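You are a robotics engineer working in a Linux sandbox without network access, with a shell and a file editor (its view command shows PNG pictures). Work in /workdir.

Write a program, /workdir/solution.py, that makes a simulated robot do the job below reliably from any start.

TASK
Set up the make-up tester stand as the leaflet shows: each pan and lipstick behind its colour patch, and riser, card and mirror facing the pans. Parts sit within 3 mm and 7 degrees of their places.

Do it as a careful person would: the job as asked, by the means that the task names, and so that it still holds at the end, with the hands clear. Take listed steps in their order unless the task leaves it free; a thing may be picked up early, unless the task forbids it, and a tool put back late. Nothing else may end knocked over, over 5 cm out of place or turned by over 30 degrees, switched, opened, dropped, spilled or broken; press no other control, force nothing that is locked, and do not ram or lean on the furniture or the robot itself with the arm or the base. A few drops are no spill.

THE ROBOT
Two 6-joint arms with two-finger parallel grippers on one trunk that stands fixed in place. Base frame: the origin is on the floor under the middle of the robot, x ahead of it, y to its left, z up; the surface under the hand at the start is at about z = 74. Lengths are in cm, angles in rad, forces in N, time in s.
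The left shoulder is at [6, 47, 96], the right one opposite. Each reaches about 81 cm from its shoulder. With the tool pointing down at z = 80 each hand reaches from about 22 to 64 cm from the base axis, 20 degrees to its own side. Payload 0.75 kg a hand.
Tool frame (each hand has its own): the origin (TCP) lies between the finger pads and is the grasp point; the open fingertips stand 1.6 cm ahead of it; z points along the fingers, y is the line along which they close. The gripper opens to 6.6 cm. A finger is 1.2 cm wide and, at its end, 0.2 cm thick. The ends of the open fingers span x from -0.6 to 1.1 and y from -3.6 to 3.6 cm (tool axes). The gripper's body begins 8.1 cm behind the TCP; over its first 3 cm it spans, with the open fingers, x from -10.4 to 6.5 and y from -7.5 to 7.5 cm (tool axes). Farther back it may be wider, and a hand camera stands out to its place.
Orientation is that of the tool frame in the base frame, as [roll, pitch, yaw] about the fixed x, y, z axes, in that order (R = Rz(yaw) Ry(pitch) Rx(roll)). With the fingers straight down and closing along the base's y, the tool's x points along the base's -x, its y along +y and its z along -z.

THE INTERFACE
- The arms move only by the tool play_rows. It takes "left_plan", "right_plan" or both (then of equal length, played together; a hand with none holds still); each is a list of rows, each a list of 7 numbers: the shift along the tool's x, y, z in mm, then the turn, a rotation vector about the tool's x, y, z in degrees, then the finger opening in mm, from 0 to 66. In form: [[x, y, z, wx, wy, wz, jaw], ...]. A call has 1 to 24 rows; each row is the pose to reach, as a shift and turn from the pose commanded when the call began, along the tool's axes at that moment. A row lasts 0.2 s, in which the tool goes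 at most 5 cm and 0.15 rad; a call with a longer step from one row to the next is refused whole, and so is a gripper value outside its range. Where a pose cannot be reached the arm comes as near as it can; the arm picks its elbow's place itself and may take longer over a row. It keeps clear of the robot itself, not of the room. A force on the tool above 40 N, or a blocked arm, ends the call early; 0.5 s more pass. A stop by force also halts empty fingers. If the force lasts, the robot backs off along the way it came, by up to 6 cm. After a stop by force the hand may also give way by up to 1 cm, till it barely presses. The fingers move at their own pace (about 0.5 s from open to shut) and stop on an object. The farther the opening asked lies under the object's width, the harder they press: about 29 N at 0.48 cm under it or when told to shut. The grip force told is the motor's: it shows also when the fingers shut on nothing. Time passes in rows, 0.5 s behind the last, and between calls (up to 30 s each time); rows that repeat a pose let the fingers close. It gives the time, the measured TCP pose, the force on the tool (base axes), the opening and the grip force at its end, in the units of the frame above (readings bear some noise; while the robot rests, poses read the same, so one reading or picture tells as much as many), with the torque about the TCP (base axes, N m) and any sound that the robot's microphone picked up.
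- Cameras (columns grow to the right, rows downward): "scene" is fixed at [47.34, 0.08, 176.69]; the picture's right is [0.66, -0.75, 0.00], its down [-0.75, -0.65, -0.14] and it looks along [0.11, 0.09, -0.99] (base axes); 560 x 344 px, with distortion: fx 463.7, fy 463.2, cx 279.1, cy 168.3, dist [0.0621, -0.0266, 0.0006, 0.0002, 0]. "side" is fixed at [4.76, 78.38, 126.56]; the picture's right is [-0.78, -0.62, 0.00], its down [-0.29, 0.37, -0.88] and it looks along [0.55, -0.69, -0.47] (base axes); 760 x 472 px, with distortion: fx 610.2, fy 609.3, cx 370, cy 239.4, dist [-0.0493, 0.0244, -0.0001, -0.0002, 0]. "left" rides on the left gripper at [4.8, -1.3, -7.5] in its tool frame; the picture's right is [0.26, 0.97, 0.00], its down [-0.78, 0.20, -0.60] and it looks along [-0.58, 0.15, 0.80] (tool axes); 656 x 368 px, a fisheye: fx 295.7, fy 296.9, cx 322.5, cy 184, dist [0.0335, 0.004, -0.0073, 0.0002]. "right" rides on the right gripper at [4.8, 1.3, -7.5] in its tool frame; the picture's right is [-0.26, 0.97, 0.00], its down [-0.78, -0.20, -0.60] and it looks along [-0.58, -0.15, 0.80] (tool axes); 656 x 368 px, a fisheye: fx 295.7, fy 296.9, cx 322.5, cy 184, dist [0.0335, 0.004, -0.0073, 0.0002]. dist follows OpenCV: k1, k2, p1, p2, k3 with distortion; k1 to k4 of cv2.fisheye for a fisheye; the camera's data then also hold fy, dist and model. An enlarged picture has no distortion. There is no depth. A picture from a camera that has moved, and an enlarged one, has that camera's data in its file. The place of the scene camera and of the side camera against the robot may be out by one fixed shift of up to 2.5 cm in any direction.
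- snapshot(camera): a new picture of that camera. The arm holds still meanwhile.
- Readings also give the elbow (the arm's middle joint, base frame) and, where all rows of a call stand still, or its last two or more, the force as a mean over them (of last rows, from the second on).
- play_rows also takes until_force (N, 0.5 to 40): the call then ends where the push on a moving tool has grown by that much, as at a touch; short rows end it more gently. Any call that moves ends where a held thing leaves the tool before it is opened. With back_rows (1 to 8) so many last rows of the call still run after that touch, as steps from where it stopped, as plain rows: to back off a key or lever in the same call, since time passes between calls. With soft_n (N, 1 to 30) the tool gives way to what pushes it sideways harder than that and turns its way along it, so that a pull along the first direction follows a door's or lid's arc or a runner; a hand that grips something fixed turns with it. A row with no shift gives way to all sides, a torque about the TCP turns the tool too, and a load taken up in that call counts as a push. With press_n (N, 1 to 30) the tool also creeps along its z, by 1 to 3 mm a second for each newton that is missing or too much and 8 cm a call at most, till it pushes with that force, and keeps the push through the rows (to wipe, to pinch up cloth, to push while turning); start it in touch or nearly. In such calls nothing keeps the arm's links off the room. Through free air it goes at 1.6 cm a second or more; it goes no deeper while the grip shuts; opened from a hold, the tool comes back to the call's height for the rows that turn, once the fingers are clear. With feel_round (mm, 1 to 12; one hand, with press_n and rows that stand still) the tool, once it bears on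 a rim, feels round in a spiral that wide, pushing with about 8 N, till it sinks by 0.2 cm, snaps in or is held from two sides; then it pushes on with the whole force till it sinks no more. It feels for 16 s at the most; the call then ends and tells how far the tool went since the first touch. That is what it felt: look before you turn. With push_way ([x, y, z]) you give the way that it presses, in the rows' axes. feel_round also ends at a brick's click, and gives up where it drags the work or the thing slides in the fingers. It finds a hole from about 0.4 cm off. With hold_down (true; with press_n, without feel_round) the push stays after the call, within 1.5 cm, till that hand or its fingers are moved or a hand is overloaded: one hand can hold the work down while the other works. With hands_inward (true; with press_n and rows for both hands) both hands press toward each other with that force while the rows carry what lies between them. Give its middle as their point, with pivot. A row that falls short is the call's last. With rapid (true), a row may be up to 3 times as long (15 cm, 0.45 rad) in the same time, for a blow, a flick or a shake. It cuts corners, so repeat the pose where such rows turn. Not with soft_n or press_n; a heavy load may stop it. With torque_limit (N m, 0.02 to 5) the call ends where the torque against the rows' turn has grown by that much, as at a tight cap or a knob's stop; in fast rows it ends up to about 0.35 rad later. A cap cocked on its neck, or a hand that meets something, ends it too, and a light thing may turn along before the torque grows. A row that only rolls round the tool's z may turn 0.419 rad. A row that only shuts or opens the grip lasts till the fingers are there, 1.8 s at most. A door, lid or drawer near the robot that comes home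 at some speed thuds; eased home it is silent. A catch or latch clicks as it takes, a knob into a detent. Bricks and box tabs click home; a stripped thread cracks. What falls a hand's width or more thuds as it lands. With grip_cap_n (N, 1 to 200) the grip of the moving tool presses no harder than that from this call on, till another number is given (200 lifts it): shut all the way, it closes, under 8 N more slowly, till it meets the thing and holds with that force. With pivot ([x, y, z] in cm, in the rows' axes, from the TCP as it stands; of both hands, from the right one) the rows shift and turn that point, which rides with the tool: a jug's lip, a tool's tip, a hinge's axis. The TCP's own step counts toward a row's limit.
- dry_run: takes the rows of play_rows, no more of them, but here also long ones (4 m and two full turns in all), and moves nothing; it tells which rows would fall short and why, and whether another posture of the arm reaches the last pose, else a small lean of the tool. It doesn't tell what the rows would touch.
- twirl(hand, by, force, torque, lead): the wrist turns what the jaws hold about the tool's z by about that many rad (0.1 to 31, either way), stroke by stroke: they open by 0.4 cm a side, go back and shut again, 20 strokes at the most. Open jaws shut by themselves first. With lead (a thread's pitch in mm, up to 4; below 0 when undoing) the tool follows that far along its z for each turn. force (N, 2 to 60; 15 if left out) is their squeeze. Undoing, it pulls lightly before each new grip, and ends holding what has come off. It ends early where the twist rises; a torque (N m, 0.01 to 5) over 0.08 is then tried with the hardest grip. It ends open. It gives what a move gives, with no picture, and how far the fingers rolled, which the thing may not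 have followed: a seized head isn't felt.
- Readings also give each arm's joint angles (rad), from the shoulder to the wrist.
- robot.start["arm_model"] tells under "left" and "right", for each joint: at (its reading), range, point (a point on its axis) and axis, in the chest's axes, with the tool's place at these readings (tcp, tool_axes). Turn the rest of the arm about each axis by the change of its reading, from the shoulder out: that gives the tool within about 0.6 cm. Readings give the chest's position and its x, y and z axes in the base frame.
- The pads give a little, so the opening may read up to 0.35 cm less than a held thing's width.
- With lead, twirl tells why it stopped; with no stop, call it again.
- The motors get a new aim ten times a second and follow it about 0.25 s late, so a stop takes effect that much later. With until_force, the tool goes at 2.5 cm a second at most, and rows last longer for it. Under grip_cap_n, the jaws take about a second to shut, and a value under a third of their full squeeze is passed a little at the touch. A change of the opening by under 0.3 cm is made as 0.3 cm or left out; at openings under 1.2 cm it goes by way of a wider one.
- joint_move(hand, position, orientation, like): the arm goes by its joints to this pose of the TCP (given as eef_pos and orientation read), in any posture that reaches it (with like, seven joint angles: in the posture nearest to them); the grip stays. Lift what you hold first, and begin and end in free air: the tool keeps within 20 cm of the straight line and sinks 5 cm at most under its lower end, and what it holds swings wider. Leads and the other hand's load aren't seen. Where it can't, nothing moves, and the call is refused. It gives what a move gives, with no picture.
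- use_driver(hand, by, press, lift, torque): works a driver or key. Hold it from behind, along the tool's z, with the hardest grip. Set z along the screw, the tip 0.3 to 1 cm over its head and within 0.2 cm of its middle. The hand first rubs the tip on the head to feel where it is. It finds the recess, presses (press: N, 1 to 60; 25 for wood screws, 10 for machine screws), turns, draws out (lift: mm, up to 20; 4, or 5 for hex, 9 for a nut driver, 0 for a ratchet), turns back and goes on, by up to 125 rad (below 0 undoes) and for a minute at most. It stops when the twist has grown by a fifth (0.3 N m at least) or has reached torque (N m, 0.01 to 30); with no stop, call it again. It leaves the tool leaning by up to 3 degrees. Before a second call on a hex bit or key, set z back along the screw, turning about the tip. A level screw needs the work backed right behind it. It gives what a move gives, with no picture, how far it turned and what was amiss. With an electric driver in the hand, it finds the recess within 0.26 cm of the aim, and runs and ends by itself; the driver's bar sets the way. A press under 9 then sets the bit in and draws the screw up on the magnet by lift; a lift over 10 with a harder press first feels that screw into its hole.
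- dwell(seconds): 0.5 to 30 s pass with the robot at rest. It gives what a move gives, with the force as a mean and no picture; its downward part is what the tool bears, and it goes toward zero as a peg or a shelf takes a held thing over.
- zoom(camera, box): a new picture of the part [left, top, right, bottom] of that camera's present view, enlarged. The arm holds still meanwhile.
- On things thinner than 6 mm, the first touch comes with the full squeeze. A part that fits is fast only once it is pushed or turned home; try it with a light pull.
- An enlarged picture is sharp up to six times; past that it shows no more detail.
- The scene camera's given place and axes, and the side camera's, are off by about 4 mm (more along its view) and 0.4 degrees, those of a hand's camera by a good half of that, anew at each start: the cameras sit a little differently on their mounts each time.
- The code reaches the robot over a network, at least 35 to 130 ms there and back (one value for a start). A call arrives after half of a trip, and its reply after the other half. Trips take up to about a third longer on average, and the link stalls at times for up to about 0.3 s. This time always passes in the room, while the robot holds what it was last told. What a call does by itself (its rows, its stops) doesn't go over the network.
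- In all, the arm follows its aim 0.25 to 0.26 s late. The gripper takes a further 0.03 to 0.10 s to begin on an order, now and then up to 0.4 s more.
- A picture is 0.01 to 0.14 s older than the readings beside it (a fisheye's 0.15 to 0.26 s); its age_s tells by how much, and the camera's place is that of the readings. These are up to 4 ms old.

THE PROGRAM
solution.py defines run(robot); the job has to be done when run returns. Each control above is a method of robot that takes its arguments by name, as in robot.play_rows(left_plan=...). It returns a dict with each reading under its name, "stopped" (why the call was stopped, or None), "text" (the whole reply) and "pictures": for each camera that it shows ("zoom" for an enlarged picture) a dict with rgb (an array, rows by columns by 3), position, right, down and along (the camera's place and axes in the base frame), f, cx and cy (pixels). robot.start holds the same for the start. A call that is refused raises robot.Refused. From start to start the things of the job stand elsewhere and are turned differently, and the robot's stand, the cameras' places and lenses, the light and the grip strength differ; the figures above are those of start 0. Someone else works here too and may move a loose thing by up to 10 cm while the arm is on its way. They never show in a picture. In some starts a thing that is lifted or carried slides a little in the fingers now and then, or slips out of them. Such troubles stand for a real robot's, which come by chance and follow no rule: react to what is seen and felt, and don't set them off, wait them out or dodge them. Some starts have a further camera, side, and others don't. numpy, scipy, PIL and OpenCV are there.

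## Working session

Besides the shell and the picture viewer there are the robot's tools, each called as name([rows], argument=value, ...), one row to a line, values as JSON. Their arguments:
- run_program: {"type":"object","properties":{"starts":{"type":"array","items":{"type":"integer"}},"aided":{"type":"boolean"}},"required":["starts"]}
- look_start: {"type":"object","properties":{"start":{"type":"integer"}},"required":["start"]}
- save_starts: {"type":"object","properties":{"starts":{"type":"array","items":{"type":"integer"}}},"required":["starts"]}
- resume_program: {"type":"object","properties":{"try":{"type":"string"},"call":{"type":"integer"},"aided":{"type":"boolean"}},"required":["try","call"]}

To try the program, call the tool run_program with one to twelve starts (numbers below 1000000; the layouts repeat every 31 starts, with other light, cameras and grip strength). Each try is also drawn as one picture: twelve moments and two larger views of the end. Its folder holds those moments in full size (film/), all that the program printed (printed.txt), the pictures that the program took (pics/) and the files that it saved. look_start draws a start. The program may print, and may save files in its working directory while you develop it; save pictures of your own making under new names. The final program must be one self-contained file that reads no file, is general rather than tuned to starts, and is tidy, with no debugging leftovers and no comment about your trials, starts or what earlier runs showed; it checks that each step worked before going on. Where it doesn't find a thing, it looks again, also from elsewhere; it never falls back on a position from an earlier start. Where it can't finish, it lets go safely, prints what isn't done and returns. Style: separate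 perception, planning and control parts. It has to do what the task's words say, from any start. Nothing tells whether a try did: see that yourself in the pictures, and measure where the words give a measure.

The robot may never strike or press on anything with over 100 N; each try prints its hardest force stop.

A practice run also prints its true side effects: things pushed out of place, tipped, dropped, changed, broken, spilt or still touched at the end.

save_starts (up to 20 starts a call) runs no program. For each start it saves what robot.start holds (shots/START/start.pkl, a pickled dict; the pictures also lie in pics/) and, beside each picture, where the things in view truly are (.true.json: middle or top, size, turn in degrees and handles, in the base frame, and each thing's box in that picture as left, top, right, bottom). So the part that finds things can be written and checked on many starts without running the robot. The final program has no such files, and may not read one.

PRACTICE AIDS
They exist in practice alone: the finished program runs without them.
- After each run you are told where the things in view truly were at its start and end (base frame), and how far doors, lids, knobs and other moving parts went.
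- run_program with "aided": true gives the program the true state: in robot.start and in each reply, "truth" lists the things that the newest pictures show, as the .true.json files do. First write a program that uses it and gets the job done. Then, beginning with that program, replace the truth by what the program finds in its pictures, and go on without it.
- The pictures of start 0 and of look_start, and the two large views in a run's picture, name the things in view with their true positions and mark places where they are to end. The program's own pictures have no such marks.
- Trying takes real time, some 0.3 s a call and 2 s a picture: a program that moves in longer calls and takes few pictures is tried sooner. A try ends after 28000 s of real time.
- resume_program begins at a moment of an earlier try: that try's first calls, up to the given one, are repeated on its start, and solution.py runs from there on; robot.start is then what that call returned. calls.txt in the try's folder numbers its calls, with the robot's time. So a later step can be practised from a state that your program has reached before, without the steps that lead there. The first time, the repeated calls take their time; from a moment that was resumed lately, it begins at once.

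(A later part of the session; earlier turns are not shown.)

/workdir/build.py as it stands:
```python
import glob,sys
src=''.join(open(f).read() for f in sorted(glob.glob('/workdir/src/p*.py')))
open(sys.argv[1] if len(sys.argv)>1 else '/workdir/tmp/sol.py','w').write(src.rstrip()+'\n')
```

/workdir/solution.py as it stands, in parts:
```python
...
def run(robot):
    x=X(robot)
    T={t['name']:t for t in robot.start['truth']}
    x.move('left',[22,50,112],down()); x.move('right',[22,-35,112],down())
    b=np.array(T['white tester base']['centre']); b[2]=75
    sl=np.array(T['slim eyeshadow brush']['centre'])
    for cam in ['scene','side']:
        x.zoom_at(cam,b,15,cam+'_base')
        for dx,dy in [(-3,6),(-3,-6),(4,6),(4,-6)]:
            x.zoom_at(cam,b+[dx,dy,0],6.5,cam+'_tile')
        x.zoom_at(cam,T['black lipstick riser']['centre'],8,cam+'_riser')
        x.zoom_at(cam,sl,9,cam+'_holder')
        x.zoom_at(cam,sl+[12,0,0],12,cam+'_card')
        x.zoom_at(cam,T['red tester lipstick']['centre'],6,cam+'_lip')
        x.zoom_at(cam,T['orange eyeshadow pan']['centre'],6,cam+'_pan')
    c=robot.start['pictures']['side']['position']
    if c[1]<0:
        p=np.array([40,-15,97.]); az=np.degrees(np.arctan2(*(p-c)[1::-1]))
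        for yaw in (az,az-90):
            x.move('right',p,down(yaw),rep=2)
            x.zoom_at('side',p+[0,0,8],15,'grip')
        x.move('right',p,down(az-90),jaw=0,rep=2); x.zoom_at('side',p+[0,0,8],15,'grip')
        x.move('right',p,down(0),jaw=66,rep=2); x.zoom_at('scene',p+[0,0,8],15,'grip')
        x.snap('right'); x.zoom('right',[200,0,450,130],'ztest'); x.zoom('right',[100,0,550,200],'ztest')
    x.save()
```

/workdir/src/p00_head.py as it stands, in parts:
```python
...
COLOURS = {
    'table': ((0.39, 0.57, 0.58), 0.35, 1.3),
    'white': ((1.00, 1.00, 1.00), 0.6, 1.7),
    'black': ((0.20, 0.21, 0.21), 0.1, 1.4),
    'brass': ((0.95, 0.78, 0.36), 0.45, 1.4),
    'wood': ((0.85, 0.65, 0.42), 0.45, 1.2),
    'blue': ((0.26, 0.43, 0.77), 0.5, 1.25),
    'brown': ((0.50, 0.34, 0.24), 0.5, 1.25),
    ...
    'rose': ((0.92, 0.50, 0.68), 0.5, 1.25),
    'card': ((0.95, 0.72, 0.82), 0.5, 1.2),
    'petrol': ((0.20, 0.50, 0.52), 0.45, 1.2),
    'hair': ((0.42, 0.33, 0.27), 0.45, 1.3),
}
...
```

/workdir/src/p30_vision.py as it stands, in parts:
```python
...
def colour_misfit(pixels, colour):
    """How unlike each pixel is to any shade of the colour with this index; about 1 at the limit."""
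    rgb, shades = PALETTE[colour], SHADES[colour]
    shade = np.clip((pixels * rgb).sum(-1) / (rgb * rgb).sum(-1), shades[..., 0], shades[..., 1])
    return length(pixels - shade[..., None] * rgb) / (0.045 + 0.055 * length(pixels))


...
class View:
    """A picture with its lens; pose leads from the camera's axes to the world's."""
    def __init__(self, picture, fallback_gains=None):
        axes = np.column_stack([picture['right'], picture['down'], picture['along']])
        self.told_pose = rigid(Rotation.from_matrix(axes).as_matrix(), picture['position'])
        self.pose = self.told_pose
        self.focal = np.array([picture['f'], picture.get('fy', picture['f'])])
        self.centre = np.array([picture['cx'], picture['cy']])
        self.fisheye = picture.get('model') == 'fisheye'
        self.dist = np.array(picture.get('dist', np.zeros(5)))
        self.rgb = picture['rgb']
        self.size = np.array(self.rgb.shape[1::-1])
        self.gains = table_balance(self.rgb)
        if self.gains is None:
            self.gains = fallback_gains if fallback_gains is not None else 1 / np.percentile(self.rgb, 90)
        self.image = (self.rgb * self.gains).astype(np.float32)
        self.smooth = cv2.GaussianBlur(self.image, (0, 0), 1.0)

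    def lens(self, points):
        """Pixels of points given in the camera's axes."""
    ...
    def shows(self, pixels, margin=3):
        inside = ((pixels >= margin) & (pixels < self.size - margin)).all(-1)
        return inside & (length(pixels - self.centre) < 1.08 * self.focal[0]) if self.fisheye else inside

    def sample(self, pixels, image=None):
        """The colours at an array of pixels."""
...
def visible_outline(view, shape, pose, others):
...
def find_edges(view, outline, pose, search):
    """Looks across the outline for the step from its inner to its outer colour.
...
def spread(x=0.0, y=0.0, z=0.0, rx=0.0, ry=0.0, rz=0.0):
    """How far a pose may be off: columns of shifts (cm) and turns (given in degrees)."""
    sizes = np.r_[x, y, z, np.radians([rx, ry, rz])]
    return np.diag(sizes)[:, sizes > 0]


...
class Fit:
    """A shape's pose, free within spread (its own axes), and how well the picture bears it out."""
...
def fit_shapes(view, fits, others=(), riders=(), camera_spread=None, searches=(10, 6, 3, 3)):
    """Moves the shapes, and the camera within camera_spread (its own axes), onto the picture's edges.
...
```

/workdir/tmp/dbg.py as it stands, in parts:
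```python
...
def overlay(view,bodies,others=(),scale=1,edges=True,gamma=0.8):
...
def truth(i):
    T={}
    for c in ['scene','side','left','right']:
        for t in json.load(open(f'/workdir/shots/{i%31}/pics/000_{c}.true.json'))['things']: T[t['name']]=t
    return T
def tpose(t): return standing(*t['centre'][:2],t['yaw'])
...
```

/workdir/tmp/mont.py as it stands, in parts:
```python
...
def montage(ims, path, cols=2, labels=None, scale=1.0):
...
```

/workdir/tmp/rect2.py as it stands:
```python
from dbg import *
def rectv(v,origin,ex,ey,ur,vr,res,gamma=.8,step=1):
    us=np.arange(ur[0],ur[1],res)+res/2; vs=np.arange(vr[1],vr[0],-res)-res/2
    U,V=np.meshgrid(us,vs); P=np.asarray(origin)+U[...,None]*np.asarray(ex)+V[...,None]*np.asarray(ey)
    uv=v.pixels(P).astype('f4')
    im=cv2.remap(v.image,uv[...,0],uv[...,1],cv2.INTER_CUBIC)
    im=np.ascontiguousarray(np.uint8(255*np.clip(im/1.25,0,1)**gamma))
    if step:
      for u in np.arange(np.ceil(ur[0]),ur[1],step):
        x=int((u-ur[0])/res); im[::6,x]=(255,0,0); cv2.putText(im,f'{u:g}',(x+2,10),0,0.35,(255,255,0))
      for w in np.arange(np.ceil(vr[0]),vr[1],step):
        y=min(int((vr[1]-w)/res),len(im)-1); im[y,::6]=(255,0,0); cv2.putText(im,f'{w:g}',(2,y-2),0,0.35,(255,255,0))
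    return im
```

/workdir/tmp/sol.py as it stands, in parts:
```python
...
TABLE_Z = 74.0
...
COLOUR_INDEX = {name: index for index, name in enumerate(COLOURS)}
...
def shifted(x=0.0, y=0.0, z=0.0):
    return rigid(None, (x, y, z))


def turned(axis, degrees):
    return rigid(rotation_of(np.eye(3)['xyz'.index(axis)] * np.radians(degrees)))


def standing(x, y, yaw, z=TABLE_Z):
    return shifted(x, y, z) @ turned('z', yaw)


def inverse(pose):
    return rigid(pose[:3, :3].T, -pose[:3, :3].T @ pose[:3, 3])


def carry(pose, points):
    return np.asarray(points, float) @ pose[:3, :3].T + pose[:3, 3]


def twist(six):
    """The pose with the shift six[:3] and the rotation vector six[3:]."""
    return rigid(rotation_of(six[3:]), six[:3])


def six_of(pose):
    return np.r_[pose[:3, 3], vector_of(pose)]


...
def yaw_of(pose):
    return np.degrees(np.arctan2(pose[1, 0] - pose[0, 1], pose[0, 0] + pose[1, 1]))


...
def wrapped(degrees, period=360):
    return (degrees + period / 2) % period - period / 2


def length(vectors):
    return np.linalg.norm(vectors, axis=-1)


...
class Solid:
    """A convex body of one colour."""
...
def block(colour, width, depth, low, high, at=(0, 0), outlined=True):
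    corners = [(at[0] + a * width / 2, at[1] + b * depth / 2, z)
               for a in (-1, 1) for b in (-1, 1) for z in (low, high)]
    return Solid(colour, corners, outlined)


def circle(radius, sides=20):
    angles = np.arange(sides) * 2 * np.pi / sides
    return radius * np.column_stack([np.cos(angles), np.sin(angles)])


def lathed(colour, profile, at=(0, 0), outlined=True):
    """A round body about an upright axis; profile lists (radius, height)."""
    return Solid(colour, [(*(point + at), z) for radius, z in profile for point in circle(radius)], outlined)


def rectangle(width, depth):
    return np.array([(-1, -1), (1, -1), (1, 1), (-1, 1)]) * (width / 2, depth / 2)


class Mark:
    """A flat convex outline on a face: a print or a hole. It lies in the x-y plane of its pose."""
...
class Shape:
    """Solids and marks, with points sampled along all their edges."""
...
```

View /workdir/tmp/m.png

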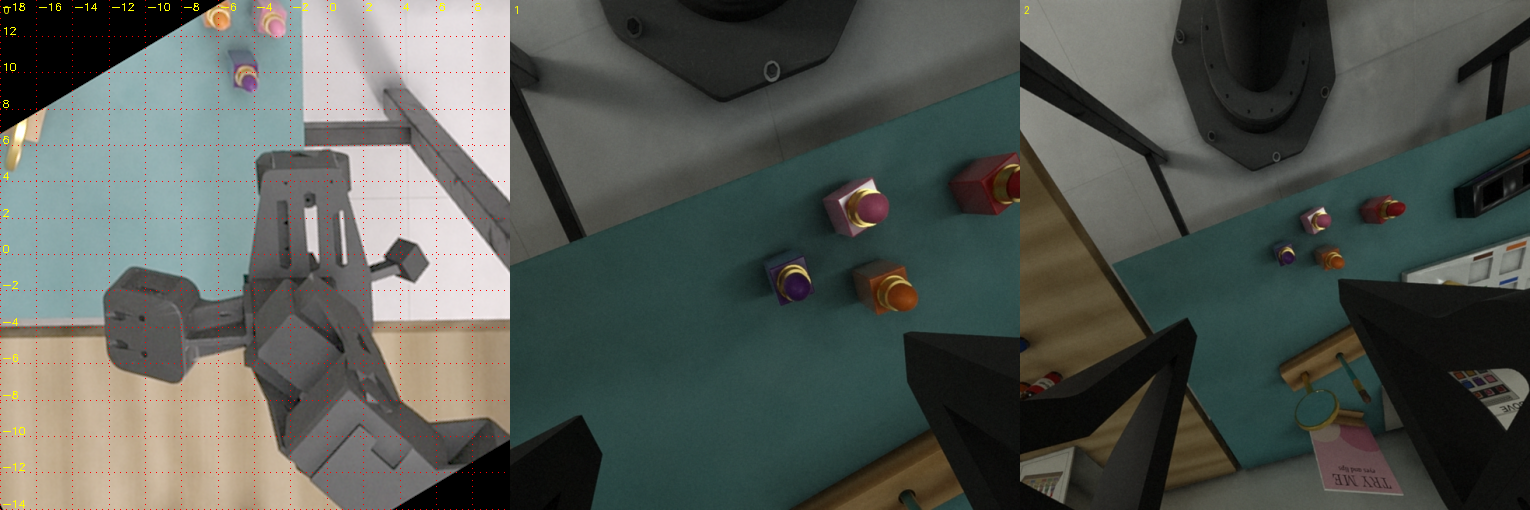

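```bash
cd /workdir
cat >> src/p30_vision.py <<'EOF'
def likeness(view, colour):
    """A map from 0 to 1 of where the picture has the colour with this index."""
    if colour not in view.maps:
        view.maps[colour] = 1 / (1 + (colour_misfit(view.smooth, colour) / 1.1) ** 4).astype(np.float32)
    return view.maps[colour]


def slide(view, shape, pose, reach, band, others=()):
    """The best level shift of the shape within reach, judged by the colours just in and outside its outline."""
    outline = visible_outline(view, shape, pose, others)
    if len(outline.points) < 8:
        return 0.0, pose
    chosen = np.unique(np.linspace(0, len(outline.points) - 1, 90).astype(int))
    offsets = np.linspace(-reach, reach, 2 * int(np.ceil(reach / band)) + 1)
    shifts = np.array([(x, y, 0) for x in offsets for y in offsets])
    middle = carry(pose, shape.middle)
    slips = view.pixels(middle + shifts) - view.pixels(middle)
    total = np.zeros(len(shifts))
    for inner, outer in set(zip(outline.inner[chosen], outline.outer[chosen])):
        group = chosen[(outline.inner[chosen] == inner) & (outline.outer[chosen] == outer)]
        inside, outside = (view.pixels(carry(pose, outline.points[group] + side * outline.outward[group]))
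                           + slips[:, None] for side in (-band, band))
        ground = likeness(view, outer if outer >= 0 else COLOUR_INDEX['table'])
        total += (view.sample(inside, likeness(view, inner)) * view.shows(inside)
                  * (1 - view.sample(outside, likeness(view, inner)))
                  * (1 + view.sample(outside, ground)) / 2).sum(1)
    best = np.argmax(total)
    return total[best] / max(len(chosen), 30), shifted(*shifts[best]) @ pose


def scan(view, shape, anchors, yaws, reach, band, others=(), count=4):
    """Where the shape may stand on the table near the anchors: the best few fits, the best first."""
    colour = likeness(view, COLOUR_INDEX[shape.solids[0].colour])
    probe = np.linspace(-reach - band, reach + band, 17)
    probe = np.array([(x, y, shape.solids[0].points[:, 2].max()) for x in probe for y in probe])
    guesses = []
    for x, y in anchors:
        pixels = view.pixels(probe + (x, y, TABLE_Z))
        if (view.sample(pixels, colour) * view.shows(pixels) > 0.6).sum() >= 3:
            guesses += [slide(view, shape, standing(x, y, yaw), reach, band) for yaw in yaws]
    fits, tried = [], []
    for score, pose in sorted(guesses, key=lambda guess: -guess[0]):
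        if len(fits) == count or score < 0.12:
            break
        if all(length(pose[:2, 3] - old[:2, 3]) > 1.5 or abs(wrapped(yaw_of(pose) - yaw_of(old))) > 25 for old in tried):
            tried.append(pose)
            fits.append(Fit(shape, pose, spread(1, 1, rz=15)))
            fit_shapes(view, fits[-1:], others, searches=(8, 5, 3, 3))
    return sorted(fits, key=lambda fit: -fit.share * min(fit.seen, 20))


EOF
python3 - <<'EOF'
s=open('/workdir/src/p30_vision.py').read()
s=s.replace("""        self.smooth = cv2.GaussianBlur(self.image, (0, 0), 1.0)
""","""        self.smooth = cv2.GaussianBlur(self.image, (0, 0), 1.0)
        self.maps = {}
""")
open('/workdir/src/p30_vision.py','w').write(s)
EOF
python3 build.py
cat > tmp/geo.py <<'EOF'
from dbg import *
G=dict(top=1.3,foot=0.2,pu=-3.5,pitch=4.0,pv0=-3.13,pv1=-7.63,pw=2.4,pd=0.55,pinu=-3.5,pins=6.0,pinv=3.4,pinr=0.35,pinh=0.8,
 su=8.55,sv=3.6,sw=2.4,sh=3.2,bu=6.8,bv=-4.8,br=0.95,bh=4.2,tu=10.3,tv=-2.15,tr=0.75,th=3.8,ru=-3.5,rv=7.0,rw=13,rd=1.5,rh=2.6,W=24,D=16.4,
 panw=2.7,panh=1.45,lw=1.9,lh=3.9,lcr=.72,lch=5.3,lbr=.58,ltop=7.3,Rw=16,Rd=3.4,Rh=2.8,Rp=3.8,Rpw=1.8,Rph=1.2,Rpz=1.7,
 hw=16,hd=3.6,hh=2.6,hu=0.3,b1r=.6,b1f=7.6,b1g=9.6,b1fr=.65,b2r=.4,b2f=8.7,b2g=10.6,b2fr=.43,b1h=1.25,b2h=.47,
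 mu=5.2,ms=.8,mz=9.7,mr=2.9,mt=.7,cw=12,ct=.3,c0=.4,c1=13.9,fw=10,fd=3.2,fh=.4,gd=1.3,gh=2.0)
def base(g):
    t=g['top']
    S=[block('white',g['W'],g['D'],g['foot'],t),block('white',g['rw'],g['rd'],t,g['rh'],(g['ru'],g['rv'])),block('brass',g['sw'],g['sw'],t,g['sh'],(g['su'],g['sv'])),
       lathed('brass',[(g['br'],t),(g['br'],g['bh'])],(g['bu'],g['bv'])),lathed('brass',[(g['tr'],t),(g['tr'],g['th'])],(g['tu'],g['tv']))]
    S+=[lathed('brass',[(g['pinr'],t),(g['pinr'],t+g['pinh']-.2),(g['pinr']-.15,t+g['pinh'])],(g['pinu']+s*g['pins'],g['pinv'])) for s in(-1,1)]
    M=[Mark(c,'white',rectangle(g['pw'],g['pd']),shifted(g['pu']+(i-1.5)*g['pitch'],v,t+.005)) for v,row in((g['pv0'],['pink','purple','blue','green']),(g['pv1'],['grey','gold','orange','brown'])) for i,c in enumerate(row)]
    return Shape(S,M)
def pan(g,c): return Shape([block(c,g['panw'],g['panw'],0,g['panh'])],step=.15)
def lip(g,c): return Shape([block(c,g['lw'],g['lw'],0,g['lh']),lathed('brass',[(g['lcr'],g['lh']),(g['lcr'],g['lch'])]),lathed(c,[(g['lbr'],g['lch']),(g['lbr'],g['ltop']-1),(g['lbr']*.7,g['ltop']-.3),(.15,g['ltop'])])],step=.15)
def riser(g): return Shape([block('black',g['Rw'],g['Rd'],0,g['Rh'])],[Mark(c,'black',rectangle(g['Rpw'],g['Rph']),shifted((i-1.5)*g['Rp'],-g['Rd']/2-.005,g['Rpz'])@turned('x',90)) for i,c in enumerate(['red','rose','orange','purple'])])
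def holder(g): return Shape([block('wood',g['hw'],g['hd'],0,g['hh'],(g['hu'],0))])
def big(g): return Shape([lathed('pink',[(g['b1r'],.4),(g['b1r'],g['b1f'])]),lathed('brass',[(g['b1fr'],g['b1f']),(g['b1fr'],g['b1g'])]),lathed('hair',[(g['b1fr'],g['b1g']),(g['b1h']*.9,11),(g['b1h'],11.9),(g['b1h']*.8,12.8),(.3,13.3)])])
def slim(g): return Shape([lathed('petrol',[(g['b2r'],.4),(g['b2r'],g['b2f'])]),lathed('brass',[(g['b2fr'],g['b2f']),(g['b2fr'],g['b2g'])]),lathed('hair',[(g['b2fr'],g['b2g']),(g['b2h'],12),(.15,12.9)])])
def mirror(g): return Shape([block('brass',g['ms'],g['ms'],.4,g['mz']-g['mr']+.05),Solid('brass',[(x,s*g['mt']/2,g['mz']+z) for s in(-1,1) for x,z in circle(g['mr'],32)])])
def card(g): return Shape([block('card',g['cw'],g['ct'],g['c0'],g['c1'])])
def foot(g): return Shape([block('wood',g['fw'],g['fd'],0,g['fh']),block('wood',g['fw'],g['gd'],g['fh'],g['gh'])])
def cardfoot(g): return Shape(card(g).solids+foot(g).solids)
PANS=['pink','purple','blue','green','grey','gold','orange','brown']; LIPS=['red','rose','orange','purple']
EOF
cat > tmp/b1.py <<'EOF'
from geo import *
import time
runs={21:'006_start21',22:'006_start22',29:'008_start29',1:'008_start1'}
DATA={}; ims=[]
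for st,run in runs.items():
    L=pickle.load(open(f'/workdir/runs/{run}/log.pkl','rb')); T=truth(st); B=base(G)
    objs={'base':tpose(T['white tester base']),'riser':tpose(T['black lipstick riser']),'big':tpose(T['big blusher brush']),'slim':tpose(T['slim eyeshadow brush'])}
    objs['holder']=objs['slim'].copy(); objs['mirror']=objs['slim']@shifted(G['mu'])
    for c in PANS: objs['pan '+c]=tpose(T[c+' eyeshadow pan'])
    for c in LIPS: objs['lip '+c]=tpose(T[c.replace('rose','pink')+' tester lipstick'])
    cams={}
    for cam in ('scene','side'):
        v=View([l for l in L if l[0]==cam+'_base'][0][1]); p0=v.pose; best=None
        for dx in (-1.5,0,1.5):
          for dy in (-1.5,0,1.5):
            v.pose=shifted(dx,dy,0)@p0; f=Fit(B,objs['base'])
            fit_shapes(v,[f],camera_spread=spread(1.5,1.5,1.5,.4,.4,.4),searches=(25,12,6,3,3))
            if best is None or f.share>best[0]: best=(f.share,v.pose)
        cams[cam]=(best[1],v.gains); print(st,cam,best[0])
    views=[]
    for n,p,r in L:
        cam=n.split('_')[0]
        if '_' in n and cam in cams:
            v=View(p); v.gains=cams[cam][1]; v.image=(v.rgb*v.gains).astype('f4'); v.smooth=cv2.GaussianBlur(v.image,(0,0),1.0); v.pose=cams[cam][0]; views.append((n,v))
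    v=dict(views)['side_card' if st in(22,) else 'scene_card']; t=time.time()
    c=objs['slim'][:2,3]+[12,0]
    fs=scan(v,cardfoot(G),[c+(a,b) for a in(-4,4) for b in(-4,4)],range(-140,-39,8),4,.4)
    print('card',[(round(f.share,2),f.pose[:2,3],round(yaw_of(f.pose))) for f in fs],time.time()-t)
    objs['card']=fs[0].pose; objs['foot']=fs[0].pose.copy()
    DATA[st]=(objs,views)
pickle.dump(DATA,open('/workdir/tmp/bundle0.pkl','wb'))
EOF
python3 tmp/b1.py
```

```text
21 scene 0.8315301391035549
21 side 0.6736214605067065
card [(np.float64(0.76), array([ 70.69, -14.05]), -98), (np.float64(0.41), array([ 71.51, -14.11]), -124), (np.float64(0.37), array([ 74.35, -16.1 ]), -141), (np.float64(0.27), array([ 69.25, -13.55]), -119)] 0.5479543209075928
22 scene 0.855379188712522
22 side 0.39280575539568346
card [(np.float64(0.64), array([ 69.34, -17.98]), -65), (np.float64(0.28), array([ 67.65, -17.29]), -93), (np.float64(0.25), array([ 70.72, -19.22]), -100), (np.float64(0.03), array([ 66.06, -14.16]), -139)] 0.5550632476806641
29 scene 0.8382608695652174
29 side 0.5679190751445087
card [(np.float64(0.67), array([ 70.82, -10.6 ]), -118), (np.float64(0.32), array([ 72.17, -11.55]), -136), (np.float64(0.25), array([ 68.65, -10.52]), -93), (np.float64(0.21), array([71.9 , -8.52]), -121)] 0.4903075695037842
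1 scene 0.8452380952380952
1 side 0.6300751879699248
card [(np.float64(0.55), array([ 69.9 , -14.31]), -124), (np.float64(0.32), array([ 68.44, -15.8 ]), -124), (np.float64(0.24), array([ 70.84, -12.46]), -121), (np.float64(0.09), array([ 68.51, -13.1 ]), -101)] 0.5406069755554199
```

```bash
cd /workdir; cat > tmp/b2.py <<'EOF'
from geo import *
from scipy.spatial import cKDTree
import time
DATA=pickle.load(open('/workdir/tmp/bundle0.pkl','rb'))
class Spy(dict):
    def __init__(s,d): super().__init__(d); s.used=set()
    def __getitem__(s,k): s.used.add(k); return super().__getitem__(k)
def mk(name,g):
    k=name.split()
    return globals()[k[0]](g,*k[1:])
names=list(DATA[21][0]); deps={}
for n in names:
    sp=Spy(G); mk(n,sp); deps[n]=sp.used-{'W'}
keys=sorted(set().union(*deps.values())); G0=dict(G)
def FREE(n): return spread() if n=='base' else spread(.5,.5,rx=3,ry=3,rz=5) if n in('big','slim','mirror','card') else spread(.5,.5,rz=5)
for it,search in enumerate((12,8,5,4,3,3,3)):
    t=time.time()
    idx={k:i for i,k in enumerate(keys)}; n=len(keys); sl={}
    for st,(objs,views) in DATA.items():
        for cam in('scene','side'): sl[st,cam]=slice(n,n+6); n+=6
        for o in objs: k=FREE(o).shape[1]; sl[st,o]=slice(n,n+k); n+=k
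    H=np.eye(n); b=np.zeros(n); H[:len(keys),:len(keys)]*=1/.3**2
    shapes={o:mk(o,G) for o in names}
    pert={o:{k:mk(o,{**G,k:G[k]+.01}) for k in deps[o]} for o in names}
    CS=spread(1,1,1,.3,.3,.3); res=[]
    for st,(objs,views) in DATA.items():
        for vn,v in views:
            cam=vn.split('_')[0]
            if vn.endswith('base') and cam=='scene' and it>2: continue
            for o,po in objs.items():
                if not v.shows(v.pixels(carry(po,shapes[o].edge_points))).any(): continue
                ol=visible_outline(v,shapes[o],po,[(shapes[k],p) for k,p in objs.items() if k!=o])
                if len(ol.points)<5: continue
                px,nr,w=find_edges(v,ol,po,search)
                tc=inverse(v.pose)@po; seen=carry(tc,ol.points); miss=((px-v.lens(seen))*nr).sum(1)
                slope=np.column_stack([((v.lens(seen+1e-3*a)-v.lens(seen))*nr).sum(1)/1e-3 for a in np.eye(3)]); own=slope@tc[:3,:3]
                J=np.zeros((len(px),n)); J[:,sl[st,cam]]=-np.hstack([slope,np.cross(seen,slope)])@CS; J[:,sl[st,o]]=np.hstack([own,np.cross(ol.points,own)])@FREE(o)
                for k,s2 in pert[o].items():
                    key=np.hstack([s2.edge_points,np.abs(s2.edge_ways)*.5]); j=cKDTree(key).query(np.hstack([ol.points,np.abs(ol.ways)*.5]))[1]
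                    d=s2.edge_points[j]-ol.points; d-=(d*s2.edge_ways[j]).sum(1)[:,None]*s2.edge_ways[j]
                    J[:,idx[k]]=np.where(length(d)<.03,(d*own).sum(1)/.01,0)
                tol=max(search*.35,1); tr=w/(1+(miss/tol)**2)**2/tol**2
                H+=J.T@(tr[:,None]*J); b+=J.T@(tr*miss); res.append(np.abs(miss[w>.3]))
    x=np.linalg.solve(H,b)*(1.3 if it<5 else 1); sd=np.sqrt(np.diag(np.linalg.inv(H)))
    for k in keys: G[k]+=x[idx[k]]
    for st,(objs,views) in DATA.items():
        for vn,v in views: v.pose=v.pose@twist(CS@x[sl[st,vn.split('_')[0]]])
        for o in objs: objs[o]=objs[o]@twist(FREE(o)@x[sl[st,o]])
    print(it,np.median(np.concatenate(res)).round(2),round(time.time()-t))
print(', '.join(f'{k}={G[k]:.3f}({sd[idx[k]]*1000:.0f})' for k in G if k in idx))
for st,(objs,views) in DATA.items():
    print(st,{o:(np.round(six_of(inverse(objs['holder'])@objs[o])*[1,1,1,57,57,57],2).tolist()) for o in('big','slim','mirror')},six_of(inverse(objs['foot'])@objs['card'])*[1,1,1,57,57,57])
pickle.dump((G,DATA),open('/workdir/tmp/bundle1.pkl','wb'))
ims=[]
for st,vn in((29,'side_holder'),(29,'side_card'),(1,'side_riser'),(1,'side_pan')):
    objs,views=DATA[st]; ims.append(overlay(dict(views)[vn],[(mk(o,G),p) for o,p in objs.items()]))
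montage(ims,'/workdir/tmp/m.png')
EOF
python3 tmp/b2.py
```

```text
0 1.72 9
1 0.61 8
2 0.35 8
3 0.27 7
4 0.23 7
5 0.21 8
6 0.21 7
top=1.404(7), foot=0.641(9), pu=-3.514(3), pitch=4.011(2), pv0=-3.000(3), pv1=-7.521(3), pw=2.404(4), pd=0.547(1), pinu=-3.510(4), pins=6.020(3), pinv=3.536(3), pinr=0.348(2), pinh=0.817(3), su=8.636(4), sv=3.641(4), sw=2.347(3), sh=3.385(7), bu=6.817(5), bv=-4.788(3), br=0.940(2), bh=4.009(8), tu=10.336(5), tv=-2.181(3), tr=0.739(2), th=4.016(7), ru=-3.511(12), rv=7.088(10), rw=13.008(21), rd=1.455(22), rh=2.792(9), D=16.361(5), panw=2.679(4), panh=1.276(9), lw=1.864(3), lh=3.964(7), lcr=0.734(2), lch=5.382(8), lbr=0.611(2), ltop=7.136(7), Rw=16.027(13), Rd=3.416(5), Rh=2.543(8), Rp=4.016(5), Rpw=2.032(8), Rph=1.149(4), Rpz=1.554(8), hw=15.666(30), hd=3.901(10), hh=2.839(9), hu=0.628(192), b1r=0.605(3), b1f=8.017(12), b1g=10.027(12), b1fr=0.631(5), b2r=0.379(3), b2f=9.039(10), b2g=11.040(11), b2fr=0.435(4), b1h=1.263(5), b2h=0.464(8), ms=0.813(10), mz=9.997(19), mr=2.889(12), mt=0.766(28), cw=12.011(17), ct=0.158(34), c0=0.575(32), c1=13.908(11), fw=9.850(22), fd=3.983(12), fh=0.443(18), gd=1.490(44), gh=2.233(24)
21 {'big': [-4.85, -0.07, -0.0, -0.49, 0.26, 1.51], 'slim': [-0.39, -0.03, -0.0, -0.15, 0.45, -3.17], 'mirror': [4.94, 0.72, 0.01, 3.6, 3.17, -1.58]} [-0.09 -0.19  0.   -1.21  0.1  -0.02]
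22 {'big': [-4.82, 0.06, 0.0, 0.28, -0.58, -1.86], 'slim': [-0.37, 0.04, -0.0, 0.07, 0.06, 0.07], 'mirror': [5.31, 0.14, -0.02, 0.22, -0.36, -0.78]} [-0.    0.12  0.   -0.35  0.2   0.21]
29 {'big': [-4.32, 0.14, 0.0, 0.09, 0.53, 2.92], 'slim': [0.43, -0.04, -0.0, -0.68, -0.68, 2.96], 'mirror': [5.11, 0.37, 0.01, 0.9, 2.78, 0.95]} [ 0.08  0.13  0.   -0.04 -1.18 -0.08]
1 {'big': [-4.41, 0.06, 0.0, 0.25, -1.36, -6.0], 'slim': [-0.2, 0.05, -0.0, -0.0, -0.01, 3.01], 'mirror': [5.6, 0.06, -0.01, 0.08, 0.09, 0.08]} [-0.09 -0.11 -0.   -1.05  0.04 -0.08]
```

View /workdir/tmp/m.png

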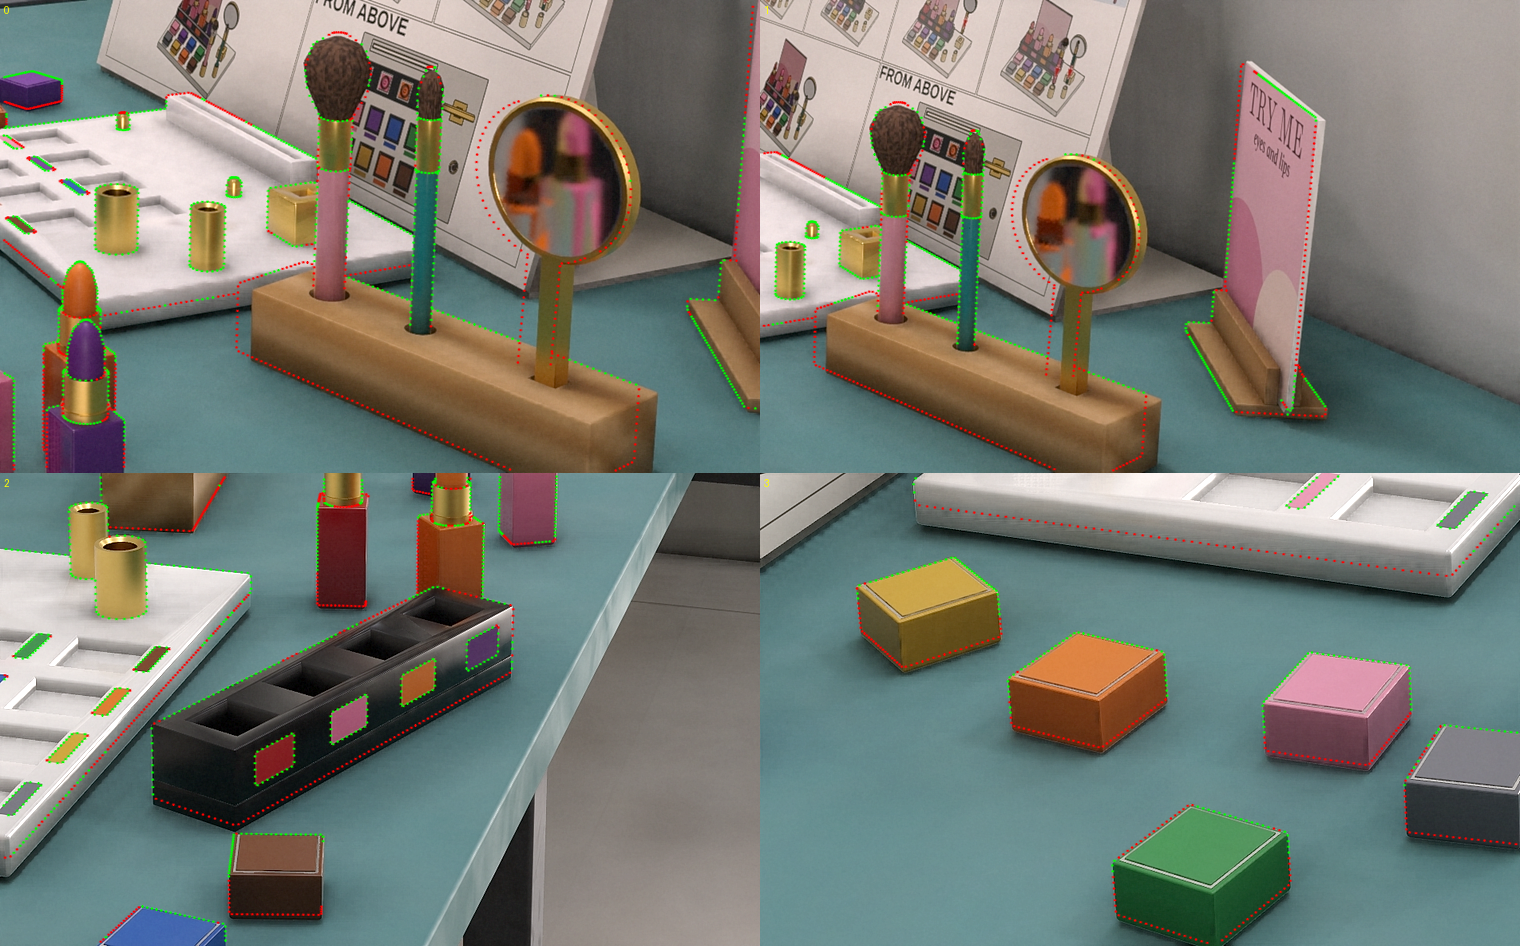

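```bash
cd /workdir; python3 - <<'EOF'
import re
s=open('src/p00_head.py').read()
s=s.replace("), 0.5, 1.25)","), 0.3, 1.3)").replace("0.35, 1.3)","0.25, 1.3)").replace("0.6, 1.7)","0.4, 1.7)").replace("0.45, 1.4)","0.3, 1.5)").replace("0.45, 1.2)","0.25, 1.2)").replace("0.5, 1.2)","0.35, 1.2)").replace("0.45, 1.3)","0.3, 1.3)")
open('src/p00_head.py','w').write(s)
s=open('src/p30_vision.py').read()
s=s.replace("(0.045 + 0.055 * length(pixels))","(0.025 + 0.07 * length(pixels))")
open('src/p30_vision.py','w').write(s)
s=open('tmp/geo.py').read()
s=s.replace("def base(g):","""G.update(top=1.6,foot=.15,pv0=-3,pv1=-7.5,pinv=3.5,su=8.6,sv=3.6,sh=3.6,th=4.2,rh=3.0,rv=7.1,lh=4.15,lch=5.55,Rp=4,Rpw=2,Rpz=1.75,hh=3.0,hd=3.9,hw=15.7,hu=1.0,b1f=8.2,b1g=10.2,b2f=9.2,b2g=11.2,mz=10.2,mu=5.6,ct=.3,c1=14.1,c0=.6,fd=4,fh=.6,gh=2.4,gd=1.5)
def base(g):""")
open('tmp/geo.py','w').write(s)
s=open('tmp/b2.py').read()
s=s.replace("-{'W'}","-{'W','bh','hu'}").replace("(12,8,5,4,3,3,3)","(20,12,8,5,4,3,3,3)").replace("it<5","it<6")
open('tmp/b2.py','w').write(s)
EOF
python3 build.py; python3 tmp/b1.py >/dev/null; python3 tmp/b2.py | tail -6
python3 - <<'EOF'
import sys; sys.path.insert(0,'/workdir/tmp')
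from geo import *
from rect2 import *
G,DATA=pickle.load(open('/workdir/tmp/bundle1.pkl','rb'))
objs,views=DATA[22]; V=dict(views); ims=[]
def top(v,po,z,ur,vr,res=0.014): return rectv(v,carry(po,[0,0,z]),po[:3,0],po[:3,1],ur,vr,res,step=1,gamma=.7)
T=[v for n,v in views if n=='scene_tile']
b=objs['base']
ims=[top(T[0],b,G['top'],(-12,-4),(-8.5,-0.5)),top(T[2],b,G['rh'],(-11,-3),(4,9)),top(T[3],b,G['sh'],(5,13),(0,8)),top(T[1],b,G['bh'],(4.5,12.5),(-7,1)),top(V['scene_riser'],objs['riser'],G['Rh'],(-8.2,-.2),(-3,3)),top(V['scene_holder'],objs['holder'],G['hh'],(-8,9),(-5,5),0.03)]
montage(ims,'/workdir/tmp/m.png',cols=3)
EOF
```

```text
7 0.2 7
top=1.583(3), foot=0.223(4), pu=-3.519(3), pitch=4.010(2), pv0=-3.008(2), pv1=-7.529(3), pw=2.404(4), pd=0.547(1), pinu=-3.521(4), pins=6.020(3), pinv=3.526(3), pinr=0.347(2), pinh=0.819(3), su=8.622(4), sv=3.631(3), sw=2.346(3), sh=3.565(4), bu=6.810(5), bv=-4.798(3), br=0.938(2), tu=10.325(5), tv=-2.192(3), tr=0.739(2), th=4.193(4), ru=-3.518(12), rv=7.080(10), rw=13.013(22), rd=1.468(22), rh=2.967(7), D=16.369(5), panw=2.670(3), panh=1.453(4), lw=1.858(3), lh=4.136(4), lcr=0.736(2), lch=5.549(4), lbr=0.609(1), ltop=7.308(4), Rw=16.037(11), Rd=3.416(5), Rh=2.736(5), Rp=4.013(5), Rpw=2.034(8), Rph=1.149(4), Rpz=1.750(4), hw=15.577(10), hd=3.964(5), hh=2.979(5), b1r=0.605(3), b1f=8.198(11), b1g=10.203(8), b1fr=0.637(4), b2r=0.378(3), b2f=9.210(8), b2g=11.198(8), b2fr=0.433(4), b1h=1.268(6), b2h=0.468(9), ms=0.804(6), mz=10.309(9), mr=2.881(7), mt=0.653(18), cw=12.071(16), ct=0.067(29), c0=0.681(26), c1=13.999(11), fw=9.979(17), fd=3.978(11), fh=0.581(15), gd=1.596(32), gh=2.383(21)
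21 {'big': [-4.55, -0.12, 0.0, -1.04, 0.37, 1.29], 'slim': [-0.18, -0.12, 0.0, -0.77, 1.04, -2.06], 'mirror': [5.72, -0.01, 0.0, 0.35, 0.38, 0.31]} [-0.02 -0.2   0.   -1.38  0.13  0.21]
22 {'big': [-4.68, 0.08, -0.0, 0.41, 0.44, 4.55], 'slim': [0.06, -0.01, 0.0, -0.2, -0.62, 0.66], 'mirror': [6.08, -0.08, -0.0, -0.44, -1.88, 0.21]} [-0.05  0.08 -0.01 -1.63 -0.22  0.04]
29 {'big': [-4.62, 0.01, 0.0, -0.46, 0.23, 4.02], 'slim': [0.14, -0.17, 0.0, -1.24, -1.08, 2.88], 'mirror': [5.79, 0.06, -0.0, 0.21, -0.1, -0.35]} [ 0.13  0.08  0.   -0.2  -1.26 -0.05]
1 {'big': [-4.25, 0.02, 0.0, 0.04, -0.89, -6.54], 'slim': [-0.14, -0.03, 0.0, -0.33, 0.94, 0.16], 'mirror': [5.23, -0.09, 0.01, -0.28, 3.22, -0.98]} [-0.04 -0.18  0.   -1.44  0.28  0.02]
```

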